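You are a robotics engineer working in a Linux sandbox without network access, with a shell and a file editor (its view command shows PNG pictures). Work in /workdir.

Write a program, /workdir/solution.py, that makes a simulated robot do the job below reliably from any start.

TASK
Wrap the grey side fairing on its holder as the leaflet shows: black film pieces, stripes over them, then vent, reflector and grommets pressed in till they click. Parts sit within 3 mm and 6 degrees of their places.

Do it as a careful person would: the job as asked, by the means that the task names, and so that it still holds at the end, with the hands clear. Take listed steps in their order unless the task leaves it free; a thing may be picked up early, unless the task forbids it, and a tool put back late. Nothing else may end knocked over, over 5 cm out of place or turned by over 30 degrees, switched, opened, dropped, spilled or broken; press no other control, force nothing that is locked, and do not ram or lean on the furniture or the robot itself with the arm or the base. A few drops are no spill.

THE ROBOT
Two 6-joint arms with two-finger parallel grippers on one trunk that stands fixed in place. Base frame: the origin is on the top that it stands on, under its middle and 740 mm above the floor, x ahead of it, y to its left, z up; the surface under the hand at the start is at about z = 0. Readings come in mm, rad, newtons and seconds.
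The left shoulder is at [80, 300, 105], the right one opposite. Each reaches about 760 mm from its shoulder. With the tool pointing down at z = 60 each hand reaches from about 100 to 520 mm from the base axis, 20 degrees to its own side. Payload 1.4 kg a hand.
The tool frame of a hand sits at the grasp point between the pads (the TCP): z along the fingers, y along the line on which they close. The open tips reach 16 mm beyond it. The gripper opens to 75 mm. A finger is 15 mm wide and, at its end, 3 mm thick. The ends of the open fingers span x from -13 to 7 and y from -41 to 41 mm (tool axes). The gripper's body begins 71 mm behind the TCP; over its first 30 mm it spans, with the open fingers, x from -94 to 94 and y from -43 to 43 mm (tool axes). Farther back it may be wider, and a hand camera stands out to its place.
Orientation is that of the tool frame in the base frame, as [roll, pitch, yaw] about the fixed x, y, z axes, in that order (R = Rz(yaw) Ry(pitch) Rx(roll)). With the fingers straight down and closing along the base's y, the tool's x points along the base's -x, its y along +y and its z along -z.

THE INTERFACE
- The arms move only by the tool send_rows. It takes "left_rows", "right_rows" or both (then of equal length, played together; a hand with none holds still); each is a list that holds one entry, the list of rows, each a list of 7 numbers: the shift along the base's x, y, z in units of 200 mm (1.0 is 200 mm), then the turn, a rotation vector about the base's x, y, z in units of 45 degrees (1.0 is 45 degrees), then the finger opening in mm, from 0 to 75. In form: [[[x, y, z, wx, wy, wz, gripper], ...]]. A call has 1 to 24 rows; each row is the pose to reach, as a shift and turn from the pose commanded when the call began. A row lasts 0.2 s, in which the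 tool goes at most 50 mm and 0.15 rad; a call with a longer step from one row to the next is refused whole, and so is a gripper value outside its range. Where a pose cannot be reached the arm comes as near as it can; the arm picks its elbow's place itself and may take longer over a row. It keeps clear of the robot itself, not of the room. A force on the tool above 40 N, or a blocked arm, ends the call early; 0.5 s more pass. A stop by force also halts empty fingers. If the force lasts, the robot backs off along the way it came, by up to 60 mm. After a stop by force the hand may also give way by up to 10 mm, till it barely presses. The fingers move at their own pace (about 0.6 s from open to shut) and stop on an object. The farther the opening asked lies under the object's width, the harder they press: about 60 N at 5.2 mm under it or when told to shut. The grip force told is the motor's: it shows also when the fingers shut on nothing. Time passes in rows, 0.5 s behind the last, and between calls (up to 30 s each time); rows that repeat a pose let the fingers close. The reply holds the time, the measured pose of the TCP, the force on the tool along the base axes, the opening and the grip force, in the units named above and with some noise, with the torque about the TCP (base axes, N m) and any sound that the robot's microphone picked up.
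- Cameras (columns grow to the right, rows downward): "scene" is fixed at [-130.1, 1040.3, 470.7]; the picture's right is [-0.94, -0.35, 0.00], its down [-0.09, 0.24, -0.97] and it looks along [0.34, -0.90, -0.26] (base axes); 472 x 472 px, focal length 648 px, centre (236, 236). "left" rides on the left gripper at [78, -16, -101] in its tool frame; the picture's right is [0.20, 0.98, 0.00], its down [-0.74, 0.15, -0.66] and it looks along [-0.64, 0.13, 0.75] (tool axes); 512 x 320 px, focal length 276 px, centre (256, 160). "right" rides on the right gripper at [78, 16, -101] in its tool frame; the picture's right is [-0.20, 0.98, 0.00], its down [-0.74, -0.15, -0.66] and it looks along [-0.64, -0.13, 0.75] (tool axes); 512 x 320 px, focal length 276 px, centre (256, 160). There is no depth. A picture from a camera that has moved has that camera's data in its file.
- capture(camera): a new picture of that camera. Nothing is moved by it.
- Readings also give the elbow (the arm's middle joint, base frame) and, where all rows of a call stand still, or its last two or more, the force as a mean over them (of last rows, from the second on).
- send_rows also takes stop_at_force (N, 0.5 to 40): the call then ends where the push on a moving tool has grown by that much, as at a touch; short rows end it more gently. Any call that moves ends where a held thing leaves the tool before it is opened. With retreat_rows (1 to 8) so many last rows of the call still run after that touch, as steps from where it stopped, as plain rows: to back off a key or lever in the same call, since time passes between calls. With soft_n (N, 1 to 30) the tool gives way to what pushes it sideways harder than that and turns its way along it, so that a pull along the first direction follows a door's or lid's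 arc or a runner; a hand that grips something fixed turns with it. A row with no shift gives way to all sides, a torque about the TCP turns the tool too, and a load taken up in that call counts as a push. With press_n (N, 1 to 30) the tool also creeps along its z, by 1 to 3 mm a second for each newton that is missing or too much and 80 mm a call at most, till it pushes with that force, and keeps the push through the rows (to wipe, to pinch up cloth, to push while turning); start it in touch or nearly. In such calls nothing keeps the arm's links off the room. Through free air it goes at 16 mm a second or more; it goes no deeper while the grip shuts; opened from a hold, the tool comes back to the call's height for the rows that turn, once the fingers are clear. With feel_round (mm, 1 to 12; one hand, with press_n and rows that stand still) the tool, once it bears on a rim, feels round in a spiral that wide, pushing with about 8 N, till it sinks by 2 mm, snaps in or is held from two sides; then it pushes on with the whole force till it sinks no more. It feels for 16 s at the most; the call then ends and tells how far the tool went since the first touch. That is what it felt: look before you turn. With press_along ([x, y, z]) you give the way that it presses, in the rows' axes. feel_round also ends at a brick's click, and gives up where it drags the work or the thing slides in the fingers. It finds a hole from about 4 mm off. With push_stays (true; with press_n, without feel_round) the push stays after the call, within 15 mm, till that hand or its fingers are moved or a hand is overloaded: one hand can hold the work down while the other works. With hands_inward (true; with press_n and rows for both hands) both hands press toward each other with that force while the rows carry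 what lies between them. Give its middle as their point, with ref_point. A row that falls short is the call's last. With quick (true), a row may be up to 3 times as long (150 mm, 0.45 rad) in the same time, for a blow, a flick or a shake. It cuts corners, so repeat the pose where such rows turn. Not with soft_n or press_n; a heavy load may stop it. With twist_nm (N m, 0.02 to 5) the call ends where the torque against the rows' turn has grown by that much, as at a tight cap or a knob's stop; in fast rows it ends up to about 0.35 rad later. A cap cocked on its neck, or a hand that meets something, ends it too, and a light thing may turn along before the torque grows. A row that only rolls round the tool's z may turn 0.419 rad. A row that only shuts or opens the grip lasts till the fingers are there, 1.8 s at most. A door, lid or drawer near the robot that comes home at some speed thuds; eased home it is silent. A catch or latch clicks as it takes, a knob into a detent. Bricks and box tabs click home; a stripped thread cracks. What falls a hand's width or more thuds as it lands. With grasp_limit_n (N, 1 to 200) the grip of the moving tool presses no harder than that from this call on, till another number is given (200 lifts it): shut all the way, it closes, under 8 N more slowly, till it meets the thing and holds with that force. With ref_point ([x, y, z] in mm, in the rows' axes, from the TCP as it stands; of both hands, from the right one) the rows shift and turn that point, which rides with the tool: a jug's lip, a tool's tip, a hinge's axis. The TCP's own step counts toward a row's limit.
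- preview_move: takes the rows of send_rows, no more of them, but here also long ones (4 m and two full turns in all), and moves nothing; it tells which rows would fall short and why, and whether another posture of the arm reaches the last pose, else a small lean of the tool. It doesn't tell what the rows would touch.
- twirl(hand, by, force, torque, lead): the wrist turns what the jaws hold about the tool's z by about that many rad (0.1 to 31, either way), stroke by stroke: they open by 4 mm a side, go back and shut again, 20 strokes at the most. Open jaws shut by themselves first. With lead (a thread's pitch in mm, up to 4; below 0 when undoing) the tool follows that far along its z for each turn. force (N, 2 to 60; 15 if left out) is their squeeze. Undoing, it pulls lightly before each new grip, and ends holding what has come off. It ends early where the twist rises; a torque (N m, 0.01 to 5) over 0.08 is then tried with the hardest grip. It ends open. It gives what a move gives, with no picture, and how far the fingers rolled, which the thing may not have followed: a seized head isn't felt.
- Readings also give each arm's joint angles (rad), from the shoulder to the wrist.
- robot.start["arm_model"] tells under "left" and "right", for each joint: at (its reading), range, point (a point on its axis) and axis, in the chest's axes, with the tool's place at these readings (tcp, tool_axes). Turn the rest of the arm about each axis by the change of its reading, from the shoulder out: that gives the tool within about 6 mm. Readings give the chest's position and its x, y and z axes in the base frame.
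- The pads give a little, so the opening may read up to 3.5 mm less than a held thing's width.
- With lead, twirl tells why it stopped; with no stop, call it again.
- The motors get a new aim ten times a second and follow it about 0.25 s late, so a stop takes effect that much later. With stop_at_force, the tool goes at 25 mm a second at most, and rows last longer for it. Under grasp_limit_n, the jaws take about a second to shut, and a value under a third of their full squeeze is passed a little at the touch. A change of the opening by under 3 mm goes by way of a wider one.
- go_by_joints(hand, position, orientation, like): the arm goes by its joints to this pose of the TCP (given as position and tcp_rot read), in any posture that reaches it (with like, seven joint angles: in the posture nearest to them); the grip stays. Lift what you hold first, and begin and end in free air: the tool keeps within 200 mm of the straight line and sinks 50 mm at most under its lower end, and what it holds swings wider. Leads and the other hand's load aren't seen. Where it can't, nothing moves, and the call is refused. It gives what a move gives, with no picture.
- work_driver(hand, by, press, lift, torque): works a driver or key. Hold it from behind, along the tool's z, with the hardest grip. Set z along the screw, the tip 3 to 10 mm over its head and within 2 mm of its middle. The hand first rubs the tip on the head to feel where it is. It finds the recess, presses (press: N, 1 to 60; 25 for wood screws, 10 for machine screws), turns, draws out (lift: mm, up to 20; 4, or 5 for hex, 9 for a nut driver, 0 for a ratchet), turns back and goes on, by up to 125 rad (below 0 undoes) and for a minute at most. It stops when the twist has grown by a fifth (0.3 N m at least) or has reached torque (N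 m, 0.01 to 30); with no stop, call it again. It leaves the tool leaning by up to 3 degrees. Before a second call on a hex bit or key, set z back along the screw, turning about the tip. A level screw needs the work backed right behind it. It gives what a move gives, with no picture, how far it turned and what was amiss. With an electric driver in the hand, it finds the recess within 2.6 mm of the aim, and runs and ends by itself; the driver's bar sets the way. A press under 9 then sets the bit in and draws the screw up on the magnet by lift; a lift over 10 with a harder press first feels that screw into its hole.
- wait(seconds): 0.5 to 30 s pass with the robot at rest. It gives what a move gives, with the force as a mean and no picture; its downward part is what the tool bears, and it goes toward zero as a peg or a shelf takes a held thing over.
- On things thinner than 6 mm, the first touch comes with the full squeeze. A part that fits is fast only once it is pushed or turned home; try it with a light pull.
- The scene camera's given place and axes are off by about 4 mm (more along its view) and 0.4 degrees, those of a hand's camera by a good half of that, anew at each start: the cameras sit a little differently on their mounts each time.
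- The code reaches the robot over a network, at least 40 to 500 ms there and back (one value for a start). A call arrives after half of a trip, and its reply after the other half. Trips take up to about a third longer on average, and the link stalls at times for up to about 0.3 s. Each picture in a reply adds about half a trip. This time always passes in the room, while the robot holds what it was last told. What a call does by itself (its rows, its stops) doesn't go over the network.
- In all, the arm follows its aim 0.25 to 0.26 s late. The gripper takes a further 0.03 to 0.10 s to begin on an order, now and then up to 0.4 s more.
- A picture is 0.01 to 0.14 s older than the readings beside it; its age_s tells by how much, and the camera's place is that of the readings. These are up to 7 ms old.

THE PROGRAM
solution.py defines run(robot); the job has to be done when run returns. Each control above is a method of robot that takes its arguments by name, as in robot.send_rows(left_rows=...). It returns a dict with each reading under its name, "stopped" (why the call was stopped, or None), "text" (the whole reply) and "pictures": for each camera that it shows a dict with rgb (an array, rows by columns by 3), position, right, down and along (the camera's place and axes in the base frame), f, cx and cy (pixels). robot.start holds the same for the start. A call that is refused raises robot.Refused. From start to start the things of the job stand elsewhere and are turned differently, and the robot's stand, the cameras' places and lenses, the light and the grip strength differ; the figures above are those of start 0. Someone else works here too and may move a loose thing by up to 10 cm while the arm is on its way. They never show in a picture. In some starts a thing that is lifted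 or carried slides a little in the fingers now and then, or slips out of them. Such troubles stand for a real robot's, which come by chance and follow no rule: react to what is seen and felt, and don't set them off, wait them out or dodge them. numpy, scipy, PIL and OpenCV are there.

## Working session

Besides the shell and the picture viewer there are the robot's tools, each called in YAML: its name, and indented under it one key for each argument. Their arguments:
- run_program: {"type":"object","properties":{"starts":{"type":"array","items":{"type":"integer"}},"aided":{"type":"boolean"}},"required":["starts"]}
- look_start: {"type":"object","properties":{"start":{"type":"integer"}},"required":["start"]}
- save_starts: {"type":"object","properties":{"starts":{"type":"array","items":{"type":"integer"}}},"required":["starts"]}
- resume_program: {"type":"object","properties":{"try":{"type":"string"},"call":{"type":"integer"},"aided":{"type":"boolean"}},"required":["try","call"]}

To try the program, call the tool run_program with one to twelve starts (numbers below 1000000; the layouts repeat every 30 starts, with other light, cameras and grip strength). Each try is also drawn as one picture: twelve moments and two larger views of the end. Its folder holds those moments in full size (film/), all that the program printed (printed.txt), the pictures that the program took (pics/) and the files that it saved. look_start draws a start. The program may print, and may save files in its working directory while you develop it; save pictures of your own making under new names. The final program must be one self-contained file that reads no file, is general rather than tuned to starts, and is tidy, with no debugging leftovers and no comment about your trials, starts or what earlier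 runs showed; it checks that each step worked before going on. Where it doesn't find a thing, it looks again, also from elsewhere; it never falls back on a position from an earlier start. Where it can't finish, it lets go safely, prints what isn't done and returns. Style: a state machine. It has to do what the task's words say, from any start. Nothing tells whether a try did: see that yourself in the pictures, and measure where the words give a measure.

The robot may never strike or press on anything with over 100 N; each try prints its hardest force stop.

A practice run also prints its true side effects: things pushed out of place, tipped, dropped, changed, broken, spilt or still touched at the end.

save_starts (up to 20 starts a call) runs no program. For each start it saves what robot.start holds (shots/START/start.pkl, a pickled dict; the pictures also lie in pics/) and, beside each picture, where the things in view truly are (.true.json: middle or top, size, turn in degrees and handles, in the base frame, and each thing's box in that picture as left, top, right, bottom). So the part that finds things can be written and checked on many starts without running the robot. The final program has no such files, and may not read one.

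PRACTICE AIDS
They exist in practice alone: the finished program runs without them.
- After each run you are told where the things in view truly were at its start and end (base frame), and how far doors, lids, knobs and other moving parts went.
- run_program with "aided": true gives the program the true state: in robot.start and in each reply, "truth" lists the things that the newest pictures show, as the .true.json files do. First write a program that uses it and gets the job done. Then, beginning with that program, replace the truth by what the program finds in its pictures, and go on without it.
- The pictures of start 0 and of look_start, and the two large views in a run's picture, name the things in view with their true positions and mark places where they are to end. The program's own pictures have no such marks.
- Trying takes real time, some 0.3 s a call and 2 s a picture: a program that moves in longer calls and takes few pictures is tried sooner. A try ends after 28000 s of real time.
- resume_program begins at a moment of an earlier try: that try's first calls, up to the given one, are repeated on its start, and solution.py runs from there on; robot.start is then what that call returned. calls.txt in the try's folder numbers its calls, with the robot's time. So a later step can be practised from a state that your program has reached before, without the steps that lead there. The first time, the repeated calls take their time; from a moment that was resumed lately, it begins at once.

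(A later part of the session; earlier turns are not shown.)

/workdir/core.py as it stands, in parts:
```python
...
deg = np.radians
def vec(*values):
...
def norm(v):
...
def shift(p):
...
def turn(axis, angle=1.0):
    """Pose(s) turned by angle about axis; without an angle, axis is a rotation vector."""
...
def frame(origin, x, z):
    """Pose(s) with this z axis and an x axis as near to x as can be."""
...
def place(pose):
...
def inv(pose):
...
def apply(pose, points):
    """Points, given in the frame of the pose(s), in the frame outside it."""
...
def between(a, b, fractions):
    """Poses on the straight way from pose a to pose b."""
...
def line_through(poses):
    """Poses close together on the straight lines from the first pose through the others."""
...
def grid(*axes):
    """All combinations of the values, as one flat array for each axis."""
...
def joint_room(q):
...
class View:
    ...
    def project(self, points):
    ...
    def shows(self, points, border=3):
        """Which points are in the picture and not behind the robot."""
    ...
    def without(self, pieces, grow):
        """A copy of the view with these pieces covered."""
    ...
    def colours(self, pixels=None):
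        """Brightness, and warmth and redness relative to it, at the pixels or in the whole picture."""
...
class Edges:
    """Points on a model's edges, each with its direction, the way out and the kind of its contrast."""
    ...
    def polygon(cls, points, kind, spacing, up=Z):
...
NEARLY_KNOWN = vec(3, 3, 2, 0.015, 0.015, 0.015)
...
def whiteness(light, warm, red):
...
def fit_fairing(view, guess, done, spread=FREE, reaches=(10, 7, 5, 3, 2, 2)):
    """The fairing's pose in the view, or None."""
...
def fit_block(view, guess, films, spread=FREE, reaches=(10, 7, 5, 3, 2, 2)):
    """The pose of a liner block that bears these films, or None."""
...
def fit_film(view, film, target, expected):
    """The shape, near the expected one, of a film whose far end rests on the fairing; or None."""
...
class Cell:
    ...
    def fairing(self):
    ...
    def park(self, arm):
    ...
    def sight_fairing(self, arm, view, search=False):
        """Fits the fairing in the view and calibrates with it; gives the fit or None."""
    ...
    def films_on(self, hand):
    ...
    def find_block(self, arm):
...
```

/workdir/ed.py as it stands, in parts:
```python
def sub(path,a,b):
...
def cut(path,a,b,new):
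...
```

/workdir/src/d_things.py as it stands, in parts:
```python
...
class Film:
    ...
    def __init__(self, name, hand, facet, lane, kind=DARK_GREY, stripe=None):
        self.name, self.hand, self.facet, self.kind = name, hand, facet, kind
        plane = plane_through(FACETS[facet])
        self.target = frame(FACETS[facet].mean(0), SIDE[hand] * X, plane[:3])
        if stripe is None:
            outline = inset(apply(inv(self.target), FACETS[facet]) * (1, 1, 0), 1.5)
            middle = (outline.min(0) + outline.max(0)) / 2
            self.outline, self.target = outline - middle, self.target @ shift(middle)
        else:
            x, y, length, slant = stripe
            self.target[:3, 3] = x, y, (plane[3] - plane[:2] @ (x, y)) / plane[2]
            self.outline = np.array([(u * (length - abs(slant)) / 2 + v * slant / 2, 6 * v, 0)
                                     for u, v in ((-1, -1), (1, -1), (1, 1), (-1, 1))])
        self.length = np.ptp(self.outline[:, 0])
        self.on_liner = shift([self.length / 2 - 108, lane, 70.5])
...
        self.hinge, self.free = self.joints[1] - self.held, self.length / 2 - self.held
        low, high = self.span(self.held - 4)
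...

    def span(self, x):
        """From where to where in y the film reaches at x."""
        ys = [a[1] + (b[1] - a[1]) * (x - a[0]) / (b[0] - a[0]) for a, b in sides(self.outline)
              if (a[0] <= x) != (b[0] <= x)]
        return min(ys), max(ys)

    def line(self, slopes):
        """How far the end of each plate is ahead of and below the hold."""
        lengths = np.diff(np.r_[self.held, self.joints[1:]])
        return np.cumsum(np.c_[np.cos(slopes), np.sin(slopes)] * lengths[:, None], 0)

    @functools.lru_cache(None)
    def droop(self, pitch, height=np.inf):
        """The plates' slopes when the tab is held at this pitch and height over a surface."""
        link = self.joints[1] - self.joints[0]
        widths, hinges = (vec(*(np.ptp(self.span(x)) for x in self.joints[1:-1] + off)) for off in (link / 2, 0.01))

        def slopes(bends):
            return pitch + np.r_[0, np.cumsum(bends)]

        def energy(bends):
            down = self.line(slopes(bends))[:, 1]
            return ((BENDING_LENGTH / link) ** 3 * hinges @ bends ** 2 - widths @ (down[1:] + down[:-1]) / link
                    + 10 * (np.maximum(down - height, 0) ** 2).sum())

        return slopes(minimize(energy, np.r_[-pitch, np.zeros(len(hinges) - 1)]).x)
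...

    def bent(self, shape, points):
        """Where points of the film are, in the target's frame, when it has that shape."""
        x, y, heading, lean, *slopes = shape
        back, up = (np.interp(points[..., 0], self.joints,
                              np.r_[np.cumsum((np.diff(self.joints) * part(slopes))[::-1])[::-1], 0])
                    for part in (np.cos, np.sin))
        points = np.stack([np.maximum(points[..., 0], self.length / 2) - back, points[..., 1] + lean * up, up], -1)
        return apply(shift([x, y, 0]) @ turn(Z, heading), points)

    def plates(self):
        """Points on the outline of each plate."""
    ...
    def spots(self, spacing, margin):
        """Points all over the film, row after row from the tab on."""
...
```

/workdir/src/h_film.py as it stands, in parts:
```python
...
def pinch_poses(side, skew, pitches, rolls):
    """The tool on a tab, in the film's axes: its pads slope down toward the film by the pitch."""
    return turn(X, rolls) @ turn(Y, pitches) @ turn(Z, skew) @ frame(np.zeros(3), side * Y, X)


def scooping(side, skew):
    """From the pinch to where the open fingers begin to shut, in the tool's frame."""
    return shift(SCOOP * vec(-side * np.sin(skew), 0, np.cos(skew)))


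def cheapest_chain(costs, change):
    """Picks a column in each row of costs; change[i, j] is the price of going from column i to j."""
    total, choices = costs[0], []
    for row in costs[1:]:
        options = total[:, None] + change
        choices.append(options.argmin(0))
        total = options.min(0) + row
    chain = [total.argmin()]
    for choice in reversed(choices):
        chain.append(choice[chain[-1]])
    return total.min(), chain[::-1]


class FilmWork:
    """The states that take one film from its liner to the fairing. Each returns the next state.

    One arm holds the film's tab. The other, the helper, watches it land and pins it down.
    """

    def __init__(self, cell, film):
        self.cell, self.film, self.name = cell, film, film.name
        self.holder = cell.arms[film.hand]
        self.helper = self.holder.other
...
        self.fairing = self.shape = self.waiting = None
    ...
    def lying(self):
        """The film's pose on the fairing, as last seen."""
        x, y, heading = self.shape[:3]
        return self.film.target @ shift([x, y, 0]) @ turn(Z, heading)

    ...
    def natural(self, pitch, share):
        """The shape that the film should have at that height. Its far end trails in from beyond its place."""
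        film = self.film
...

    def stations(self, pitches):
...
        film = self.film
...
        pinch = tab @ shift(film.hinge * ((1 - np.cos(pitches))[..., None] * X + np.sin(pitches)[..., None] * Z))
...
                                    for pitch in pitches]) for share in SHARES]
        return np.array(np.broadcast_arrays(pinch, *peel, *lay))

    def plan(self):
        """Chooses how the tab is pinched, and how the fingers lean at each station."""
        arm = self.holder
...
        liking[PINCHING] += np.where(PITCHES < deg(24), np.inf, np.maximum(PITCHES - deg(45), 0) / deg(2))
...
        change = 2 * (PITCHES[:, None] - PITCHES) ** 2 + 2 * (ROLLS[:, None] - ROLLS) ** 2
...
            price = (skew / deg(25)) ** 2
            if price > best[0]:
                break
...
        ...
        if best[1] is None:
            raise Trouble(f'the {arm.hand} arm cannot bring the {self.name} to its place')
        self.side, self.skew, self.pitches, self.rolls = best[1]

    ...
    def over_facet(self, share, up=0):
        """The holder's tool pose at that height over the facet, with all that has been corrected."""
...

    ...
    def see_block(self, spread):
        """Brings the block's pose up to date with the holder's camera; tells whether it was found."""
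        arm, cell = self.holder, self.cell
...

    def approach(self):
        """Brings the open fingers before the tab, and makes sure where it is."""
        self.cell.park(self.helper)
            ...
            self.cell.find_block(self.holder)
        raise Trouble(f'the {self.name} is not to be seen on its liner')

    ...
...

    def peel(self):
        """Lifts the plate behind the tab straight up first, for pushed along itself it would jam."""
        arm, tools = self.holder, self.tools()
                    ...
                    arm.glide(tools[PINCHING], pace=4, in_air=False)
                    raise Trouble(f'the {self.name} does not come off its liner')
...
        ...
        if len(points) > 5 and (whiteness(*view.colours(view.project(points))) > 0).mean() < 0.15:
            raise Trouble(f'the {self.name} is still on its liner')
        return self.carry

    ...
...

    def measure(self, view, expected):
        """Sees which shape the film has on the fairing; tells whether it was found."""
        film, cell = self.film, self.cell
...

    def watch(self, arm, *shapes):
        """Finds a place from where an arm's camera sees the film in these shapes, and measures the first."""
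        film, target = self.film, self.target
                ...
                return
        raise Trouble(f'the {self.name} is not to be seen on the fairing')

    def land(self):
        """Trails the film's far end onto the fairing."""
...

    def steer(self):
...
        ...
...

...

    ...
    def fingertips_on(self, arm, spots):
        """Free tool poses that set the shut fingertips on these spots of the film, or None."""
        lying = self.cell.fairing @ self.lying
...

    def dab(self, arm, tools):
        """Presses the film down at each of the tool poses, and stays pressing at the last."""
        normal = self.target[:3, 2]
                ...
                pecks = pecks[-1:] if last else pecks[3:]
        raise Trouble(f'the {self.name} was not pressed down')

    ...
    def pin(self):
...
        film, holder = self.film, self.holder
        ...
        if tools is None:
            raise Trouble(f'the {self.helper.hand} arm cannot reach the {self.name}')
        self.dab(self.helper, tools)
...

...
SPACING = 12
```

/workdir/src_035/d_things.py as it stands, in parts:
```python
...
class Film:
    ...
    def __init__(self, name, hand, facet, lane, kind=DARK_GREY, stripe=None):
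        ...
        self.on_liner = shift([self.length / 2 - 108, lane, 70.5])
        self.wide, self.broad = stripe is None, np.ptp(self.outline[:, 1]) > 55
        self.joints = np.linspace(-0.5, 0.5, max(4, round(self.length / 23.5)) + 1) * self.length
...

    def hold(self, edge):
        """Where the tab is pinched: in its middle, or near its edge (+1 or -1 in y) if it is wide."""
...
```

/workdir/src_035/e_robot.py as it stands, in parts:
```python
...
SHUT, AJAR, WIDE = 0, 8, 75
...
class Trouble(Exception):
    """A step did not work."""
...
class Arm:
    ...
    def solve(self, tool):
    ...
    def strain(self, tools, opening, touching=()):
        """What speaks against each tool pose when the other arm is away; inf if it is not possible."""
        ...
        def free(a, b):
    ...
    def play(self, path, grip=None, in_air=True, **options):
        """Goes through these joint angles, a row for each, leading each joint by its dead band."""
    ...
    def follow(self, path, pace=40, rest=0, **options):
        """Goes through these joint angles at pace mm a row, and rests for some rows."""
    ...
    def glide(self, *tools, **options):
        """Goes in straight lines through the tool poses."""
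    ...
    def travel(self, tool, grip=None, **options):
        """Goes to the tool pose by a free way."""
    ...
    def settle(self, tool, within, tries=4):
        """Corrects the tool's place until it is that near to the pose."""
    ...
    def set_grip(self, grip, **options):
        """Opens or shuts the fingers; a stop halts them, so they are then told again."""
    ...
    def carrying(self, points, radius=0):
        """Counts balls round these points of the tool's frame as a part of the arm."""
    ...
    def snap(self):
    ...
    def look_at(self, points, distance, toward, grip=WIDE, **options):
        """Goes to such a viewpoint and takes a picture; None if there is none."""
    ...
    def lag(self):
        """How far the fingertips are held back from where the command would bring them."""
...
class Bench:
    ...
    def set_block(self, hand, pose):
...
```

View /workdir/v/m.png

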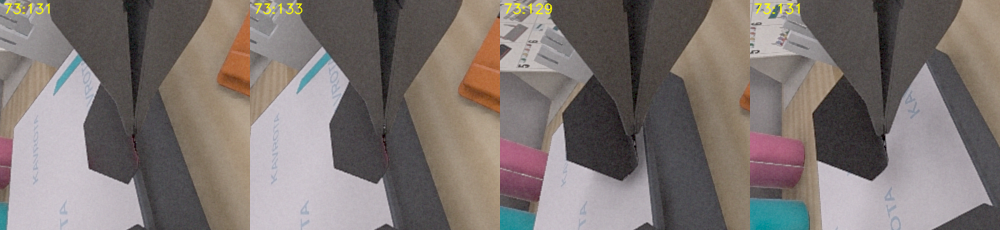

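```bash
cd /workdir; cp -r src src_035
python3 - <<'E'
from ed import *
p='src/d_things.py'
cut(p,"        self.wide, self.broad = stripe is None","    def span(self, x):",'''        self.broad = np.ptp(self.outline[:, 1]) > 55
        self.joints = np.linspace(-0.5, 0.5, round(self.length / 23.5) + 1) * self.length
        self.held = min(self.joints[1] - 7, self.joints[0] + 14)
        self.hinge, self.free = self.joints[1] - self.held, self.length / 2 - self.held
        low, high = self.span(self.held - 4)
        leeway = max((high - low) / 2 - 12, 0)
        foremost = self.outline[self.outline[:, 0].argmin(), 1]
        self.hold = vec(self.held, np.clip(foremost, (low + high) / 2 - leeway, (low + high) / 2 + leeway), 0)

''')
cut(p,"    def hold(self, edge):","    def line(self, slopes):","")
sub(p,"    def bent(self, shape, points):",'''    @functools.lru_cache(None)
    def height_for(self, pitch, slope):
        """How high the tab must be held for the last plate to rest on a surface at this slope."""
        heights = np.linspace(0.2, 1, 17) * self.line(self.droop(pitch))[-1, 1]
        return np.interp(slope, [self.droop(pitch, height)[-1] for height in heights], heights)

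    def bent(self, shape, points):''')
E
sed -n '/^def cut/,$p;/^def sub/,+6p' ed.py | head -20
cat > /tmp/new_film.py <<'E'
# ------------------------------------------------------------------------------ sticking films

PITCHES, ROLLS = grid(deg(np.arange(15, 71, 5)), deg([0, -14, 14]))
PINCH_OPENING = 44
# The open fingers reach this far beyond the pinch, and lift the tab as they draw back and shut.
SCOOP = 12
# A film is peeled along this slope (ahead and up, for each mm of its length).
PEEL = vec(0.66, 0, 0.94)
ROCKING = deg([7, -7, 9, -9, 12, -12, 14, -14])
# The stations of the holding hand.
PINCHING, STARTED, PEELED, RAISED, HANGING, TRAILING, RESTING = range(7)
# The tab's heights at the last three, as shares of the way from resting to hanging free.
SHARES = (1, 0.5, 0)
# A film whose far end rests at this slope still slides; once it lies flat its glue clings.
RESTING_SLOPE = deg(11)
PRESS = 6


def pinch_poses(side, skew, pitches, rolls):
    """The tool on a tab, in the film's axes: its pads slope down toward the film by the pitch."""
    return turn(X, rolls) @ turn(Y, pitches) @ turn(Z, skew) @ frame(np.zeros(3), side * Y, X)


def scooping(side, skew):
    """From the pinch to where the open fingers begin to shut, in the tool's frame."""
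    return shift(SCOOP * vec(-side * np.sin(skew), 0, np.cos(skew)))


def cheapest_chain(costs, change):
    """Picks a column in each row of costs; change[i, j] is the price of going from column i to j."""
    total, choices = costs[0], []
    for row in costs[1:]:
        options = total[:, None] + change
        choices.append(options.argmin(0))
        total = options.min(0) + row
    chain = [total.argmin()]
    for choice in reversed(choices):
        chain.append(choice[chain[-1]])
    return total.min(), chain[::-1]


class FilmWork:
    """The states that take one film from its liner to the fairing. Each returns the next state.

    One arm holds the film's tab. The other, the helper, watches it land and pins it down.
    """

    def __init__(self, cell, film):
        self.cell, self.film, self.name = cell, film, film.name
        self.holder = cell.arms[film.hand]
        self.helper = self.holder.other
        self.side = self.skew = self.pitches = self.rolls = None
        self.offset, self.share, self.looks = np.zeros(3), 1, 0
        self.fairing = self.shape = self.waiting = None

    def begin(self):
        return self.approach

    @property
    def target(self):
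        return self.cell.fairing @ self.film.target

    @property
    def lying(self):
        """The film's pose on the fairing, as last seen."""
        x, y, heading = self.shape[:3]
        return self.film.target @ shift([x, y, 0]) @ turn(Z, heading)

    # Planning.

    def natural(self, pitch, share):
        """The shape that the film should have at that height. Its far end trails in from beyond its place."""
        film = self.film
        height = np.interp(share, (0, 1), (film.height_for(pitch, RESTING_SLOPE), film.line(film.droop(pitch))[-1, 1]))
        return np.r_[(4 + 0.08 * film.free) * share, 0, 0, 0, film.droop(pitch, height)]

    def stations(self, pitches):
        """The hold on the film at each station, for each pitch."""
        film = self.film
        tab = self.cell.blocks[film.hand] @ film.on_liner @ shift(film.hold)
        pinch = tab @ shift(film.hinge * ((1 - np.cos(pitches))[..., None] * X + np.sin(pitches)[..., None] * Z))
        peel = [tab @ shift(way) for way in (34 * PEEL, (film.free + 12) * PEEL, (film.free + 12) * PEEL + 16 * Z)]
        lay = [self.target @ shift([film.bent(self.natural(pitch, share), film.hold) + 16 * Z * (share == 1)
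                                    for pitch in pitches]) for share in SHARES]
        return np.array(np.broadcast_arrays(pinch, *peel, *lay))

    def plan(self):
        """Chooses how the tab is pinched, and how the fingers lean at each station."""
        arm = self.holder
        liking = abs(PITCHES - deg(37)) / deg([10, 100, 100, 100, 60, 40, 15])[:, None]
        liking[PINCHING] += np.where(PITCHES < deg(24), np.inf, np.maximum(PITCHES - deg(45), 0) / deg(2))
        liking += vec(2.5, 2, 0.7, 0.2, 0.7, 3, np.finfo(float).max)[:, None] * (ROLLS != 0)
        change = 2 * (PITCHES[:, None] - PITCHES) ** 2 + 2 * (ROLLS[:, None] - ROLLS) ** 2
        stations = self.stations(PITCHES)
        best = (1e9, None)
        for skew, side in itertools.product(deg(sorted(range(-60, 61, 10), key=abs)), (1, -1)):
            price = (skew / deg(25)) ** 2
            if price > best[0]:
                break
            tools = stations @ pinch_poses(side, skew, PITCHES, ROLLS)
            costs = liking + arm.strain(tools.reshape(-1, 4, 4), SHUT).reshape(liking.shape)
            for away in (scooping(side, skew), shift(-30 * Z)):
                costs[PINCHING] += arm.strain(tools[PINCHING] @ away, PINCH_OPENING)
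            for angle in ROCKING[2:4] if self.film.broad else ():
                rocked = stations[PINCHING] @ shift(10 * Z) @ pinch_poses(side, skew, PITCHES, ROLLS + angle)
                costs[PINCHING] += np.minimum(arm.strain(rocked, SHUT), 8) / 2
            cost, chain = cheapest_chain(costs, change)
            if cost + price < best[0]:
                best = cost + price, (side, skew, PITCHES[chain], ROLLS[chain])
        if best[1] is None:
            raise Trouble(f'the {arm.hand} arm cannot bring the {self.name} to its place')
        self.side, self.skew, self.pitches, self.rolls = best[1]

    def tools(self):
        holds = self.stations(self.pitches).diagonal().transpose(2, 0, 1)
        return holds @ pinch_poses(self.side, self.skew, self.pitches, self.rolls)

    def attitude(self, share):
        return [np.interp(share, SHARES[::-1], angles[:RAISED:-1]) for angles in (self.pitches, self.rolls)]

    def expected(self, share):
        return self.natural(self.attitude(share)[0], share)

    def over_facet(self, share, up=0):
        """The holder's tool pose at that height over the facet, with all that has been corrected."""
        hold = self.film.bent(self.expected(share), self.film.hold)
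        return self.target @ shift(hold + self.offset + up * Z) @ pinch_poses(self.side, self.skew, *self.attitude(share))

    # Taking the film.

    def see_block(self, spread):
        """Brings the block's pose up to date with the holder's camera; tells whether it was found."""
        arm, cell = self.holder, self.cell
        fit = fit_block(arm.snap(), cell.blocks[arm.hand], cell.films_on(arm.hand), spread)
        if fit is not None:
            cell.set_block(arm.hand, fit.pose)
        return fit is not None

    def approach(self):
        """Brings the open fingers before the tab, and makes sure where it is."""
        self.cell.park(self.helper)
        for _ in range(3):
            self.plan()
            self.holder.travel(self.tools()[PINCHING] @ shift(-30 * Z), PINCH_OPENING, rest=2)
            if self.see_block(2 * NEARLY_KNOWN):
                return self.pinch
            self.cell.find_block(self.holder)
        raise Trouble(f'the {self.name} is not to be seen on its liner')

    def pinch(self):
        arm = self.holder
        arm.glide(self.tools()[PINCHING] @ shift(-22 * Z), self.tools()[PINCHING], pace=8, rest=2)
        self.see_block(NEARLY_KNOWN)
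        pinch = self.tools()[PINCHING]
        deep = pinch @ scooping(self.side, self.skew)
        arm.glide(deep, pace=5, rest=2)
        arm.play(arm.solve(between(deep, pinch, np.arange(1, 11) / 10)), 4, gradually=True)
        arm.settle(pinch, 1.2, 2)
        arm.set_grip(SHUT)
        return self.peel

    def rock_loose(self, tool):
        """Rocks the tab from side to side under a light pull, for a harder one would tip the block."""
        arm, block = self.holder, self.cell.blocks[self.holder.hand]
        pivot = frame(place(tool), block[:3, 0], Z)
        for angle in ROCKING:
            rocked = pivot @ turn(X, angle) @ inv(pivot) @ tool
            if np.isfinite(arm.strain(rocked[None], SHUT)[0]):
                arm.follow(arm.solve(rocked[None]), pace=10, rest=1, in_air=False)
                if norm(arm.lag()) < 3:
                    return True
        return False

    def peel(self):
        """Lifts the plate behind the tab straight up first, for pushed along itself it would jam."""
        arm, tools = self.holder, self.tools()
        upward = shift(self.cell.blocks[arm.hand][:3, :3] @ vec(4, 0, 11))
        way = line_through([tools[PINCHING], upward @ tools[PINCHING], *tools[STARTED:RAISED + 1]])
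        rocked = False
        for part in np.split(way, [3, 5, 7, 9, 12]):
            arm.follow(arm.solve(part), pace=6 if len(part) <= 3 else 10, in_air=False)
            if norm(arm.lag()) > 5.5 and np.isfinite(arm.strain(part[-1:], SHUT)[0]):
                rocked = True
                if not self.rock_loose(part[-1]) and norm(arm.lag()) > 16:
                    arm.glide(tools[PINCHING], pace=4, in_air=False)
                    raise Trouble(f'the {self.name} does not come off its liner')
        if rocked or self.film.broad:
            # A broad film comes off with a bend at the fingertips, and straightens when they ease.
            arm.set_grip(3)
            arm.set_grip(SHUT)
        view = arm.snap()
        points = apply(self.cell.blocks[arm.hand] @ self.film.on_liner, self.film.spots(5, 4))
        points = points[view.shows(points)]
        if len(points) > 5 and (whiteness(*view.colours(view.project(points))) > 0).mean() < 0.15:
            raise Trouble(f'the {self.name} is still on its liner')
        return self.carry

    def carry(self):
        arm, (pitch, roll) = self.holder, (self.pitches[RAISED], self.rolls[RAISED])
        ahead, down = self.film.line(self.film.droop(pitch)).T
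        hanging = apply(inv(pinch_poses(self.side, self.skew, pitch, roll)), np.c_[ahead, 0 * ahead, -down])
        with arm.carrying(hanging, 8):
            arm.travel(self.over_facet(1, 16), pace=25, rest=4)
        self.cell.sight_fairing(arm, self.bare(arm.snap(), self.expected(1), 16))
        return self.land

    # Putting it in its place.

    def bare(self, view, shape, up=0):
        """The view without what the film covers when it has that shape."""
        return view.without(apply(self.target, self.film.bent(shape, self.film.plates()) + up * Z), 6)

    def measure(self, view, expected):
        """Sees which shape the film has on the fairing; tells whether it was found."""
        film, cell = self.film, self.cell
        fit = fit_fairing(self.bare(view, expected), self.fairing, cell.done, 2 * NEARLY_KNOWN, (7, 5, 3, 2, 2))
        if fit is not None:
            self.fairing = fit.pose
        elif self.fairing is cell.fairing:
            return False
        shape = fit_film(view, film, self.fairing @ film.target, expected)
        if shape is not None:
            self.shape = shape
        return shape is not None

    def watch(self, arm, *shapes):
        """Finds a place from where an arm's camera sees the film in these shapes, and measures the first."""
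        film, target = self.film, self.target
        outline = Edges.polygon(film.outline, film.kind, 10).points
        points = np.vstack([apply(target, film.bent(shape, outline[outline[:, 0] > film.held + 6]) + 2 * Z)
                            for shape in shapes])
        for aside in (0.15 * X, 0.6 * X, -0.3 * X, 0.15 * X - 0.5 * target[:3, 0]):
            view = arm.look_at(points, 200, aside - 0.45 * target[:3, 0] - target[:3, 2])
            self.fairing = self.cell.fairing
            if view is not None and self.measure(view, shapes[0]):
                return
        raise Trouble(f'the {self.name} is not to be seen on the fairing')

    def land(self):
        """Trails the film's far end onto the fairing."""
        self.share, self.looks, self.shape = 0.35, 0, None
        way = [self.over_facet(1, 16), *map(self.over_facet, (1, 0.9, 0.75, 0.55, self.share))]
        self.holder.claim = list(self.holder.solve(np.array([way[0], self.over_facet(0)])))
        self.holder.glide(*way, pace=8, rest=2, in_air=False)
        return self.steer

    def steer(self):
        """Slides the film's far end about until the helper sees that the film will lie in its place."""
        film, expected = self.film, self.expected(self.share)
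        if self.shape is None or not self.measure(self.helper.snap(), expected):
            self.watch(self.helper, expected, self.expected(0))
        astray, heading = self.shape[:2] - expected[:2], self.shape[2]
        if self.share == 0 and max(norm(astray), abs(heading) / deg(1.6)) < 0.7 + 0.06 * self.looks:
            return self.pin
        self.looks += 1
        if self.looks > 30:
            raise Trouble(f'the {self.name} will not go to its place')
        self.offset[:2] -= astray * (1 if norm(astray) > 4 or self.share else 0.55)
        if abs(heading) > deg(0.9):
            self.turn_hand(-heading, expected)
        if norm(astray) < 4 and abs(heading) < deg(3):
            self.share = 0
        self.holder.glide(self.over_facet(self.share), pace=5, rest=2, in_air=False)
        return self.steer

    def turn_hand(self, angle, shape):
        """Turns the film about its middle, as far as the holder's joints let it."""
        skew, offset, pitch = self.skew, self.offset, shape[4]
        ahead, down = self.film.line(shape[4:])[-1]
        for part in (0.85, 0.4, 0):
            self.skew = skew + part * angle / np.cos(pitch)
            self.offset = offset - part * angle * (ahead + down * np.tan(pitch) - self.film.length / 2) * Y
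            if joint_room(self.holder.solve(np.array([self.over_facet(self.share), self.over_facet(0)]))).min() > 0.02:
                break

    # Sticking it down.

    def fingertips_on(self, arm, spots):
        """Free tool poses that set the shut fingertips on these spots of the film, or None."""
        lying = self.cell.fairing @ self.lying
        return arm.fingertips_on(apply(lying, spots), lying[:3, 2])

    def dab(self, arm, tools):
        """Presses the film down at each of the tool poses, and stays pressing at the last."""
        normal = self.target[:3, 2]
        arm.travel(shift(22 * normal) @ tools[0], SHUT)
        arm.glide(shift(9 * normal) @ tools[0], pace=8, rest=1)
        arm.settle(shift(8 * normal) @ tools[0], 1.3, 3)
        pecks = arm.pecks(tools, normal, PRESS)
        for _ in range(len(pecks) + 2):
            some, last = pecks[:3], len(pecks) <= 3
            if arm.play(some.reshape(-1, 6)[:-2 if last else None], in_air=False):
                if last and -arm.lag() @ normal > 3:
                    return
                pecks = pecks[-1:] if last else pecks[3:]
        raise Trouble(f'the {self.name} was not pressed down')

    def lift_off(self, arm, tool):
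        arm.glide(tool, shift(22 * self.target[:3, 2]) @ tool, pace=10, rest=1)

    def pin(self):
        """The helper presses the film's far end down, and stays there while the holder lets go."""
        film, holder = self.film, self.holder
        pitch = self.pitches[RESTING]
        away = shift(self.target[:3, :3] @ (34 * vec(-np.cos(pitch), 0, np.sin(pitch)))) @ self.over_facet(0)
        holder.claim = [holder.solve(away)]
        x = film.length / 2 - 11
        tools = self.fingertips_on(self.helper, vec(x, np.mean(film.span(x)), 0)[None])
        if tools is None:
            raise Trouble(f'the {self.helper.hand} arm cannot reach the {self.name}')
        self.dab(self.helper, tools)
        self.let_go(away)
        holder.claim = []
        self.lift_off(self.helper, tools[-1])
        self.waiting = [film.spots(SPACING, 4.5)[::-1]]
        return self.smooth

    def let_go(self, away):
        self.holder.set_grip(AJAR)
        self.holder.glide(away, pace=6, in_air=False)

E
sed -n '/    def smooth(self):/,$p' src/h_film.py >> /tmp/new_film.py; cp /tmp/new_film.py src/h_film.py; python3 build.py; cat t_plan.py; sed -n '/    def room(self/,/    def route/p' src/e_robot.py
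```

```text
def sub(path,a,b):
    path='/workdir/'+path; s=open(path).read(); assert s.count(a)==1,(path,a,s.count(a)); open(path,'w').write(s.replace(a,b))
def cut(path,a,b,new):
def cut(path,a,b,new):
    path='/workdir/'+path; s=open(path).read(); assert s.count(a)==1,(path,a,s.count(a)); i=s.index(a); j=s.index(b,i) if b else len(s); open(path,'w').write(s[:i]+new+s[j:])
    path='/workdir/'+path; s=open(path).read(); assert s.count(a)==1,(path,a,s.count(a)); i=s.index(a); j=s.index(b,i) if b else len(s); open(path,'w').write(s[:i]+new+s[j:])
from scene import *
import sys,time
for i in map(int,sys.argv[1:] or range(30)):
    c=cell(i); out=[]
    for f in FILMS:
        if f.hand not in c.blocks: out.append('?'); continue
        w=FilmWork(c,f)
        try: w.plan(); out.append("%+d%+d p%d/%d s%d r"%(w.edge,w.side,*np.degrees(w.pitches[[0,6]]).round(),round(np.degrees(w.skew)))+"".join(str(int(r!=0)) for r in w.rolls))
        except Trouble: out.append('FAIL')
    print(i,' | '.join(out),flush=True)
    def room(self, q, opening=None, touching=(), alone=False):
        """How far the arm stays from everything but the named things, for each row of q."""
        opening = self.grip if opening is None else opening
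        centres, radii = self.balls(q, opening)
        room = (self.bench.distance(centres, touching) - radii).min(-1)
        centres, radii = self.balls(q, opening, gripper_bulk)
        hand = centres[:, WRIST_BALL:], radii[WRIST_BALL:]
        room = np.minimum(room, gap(*hand, centres[:, :3], radii[:3]))
        room = np.minimum(room, gap(*hand, shoulder(self.hand) - np.outer((25, 60), Z), vec(69, 69)))
        if not alone:
            others, sizes = self.other.balls(np.vstack([self.other.q, *self.other.claim]), self.other.opening,
                                             gripper_bulk)
            room = np.minimum(room, gap(centres, radii, others.reshape(-1, 3), np.tile(sizes, len(others))))
        return np.where(joint_room(q) > 0.012, room, -np.inf)

    def choose(self, tools, costs, margin, opening=None, touching=()):
        """The cheapest of these tool poses that is in reach and free, or None."""
        q = self.solve(tools)
        slack = joint_room(q)
        costs = np.where(slack > 0.04, costs + np.maximum(0.2 - slack, 0) * 5, np.inf)
        best = first_that(costs, lambda i: self.room(q[i], opening, touching) > margin)
        return None if best is None else tools[best]

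    def strain(self, tools, opening, touching=()):
        """What speaks against each tool pose when the other arm is away; inf if it is not possible."""
        q = self.solve(tools)
        slack, room = joint_room(q), np.full(len(q), -np.inf)
        fine = slack > 0.03
        if fine.any():
            room[fine] = self.room(q[fine], opening, touching, alone=True)
        return np.where(room > 1, 12 * np.maximum(0.15 - slack, 0) + np.maximum(4 - room, 0) / 3, np.inf)

    def route(self, goal, opening):
```

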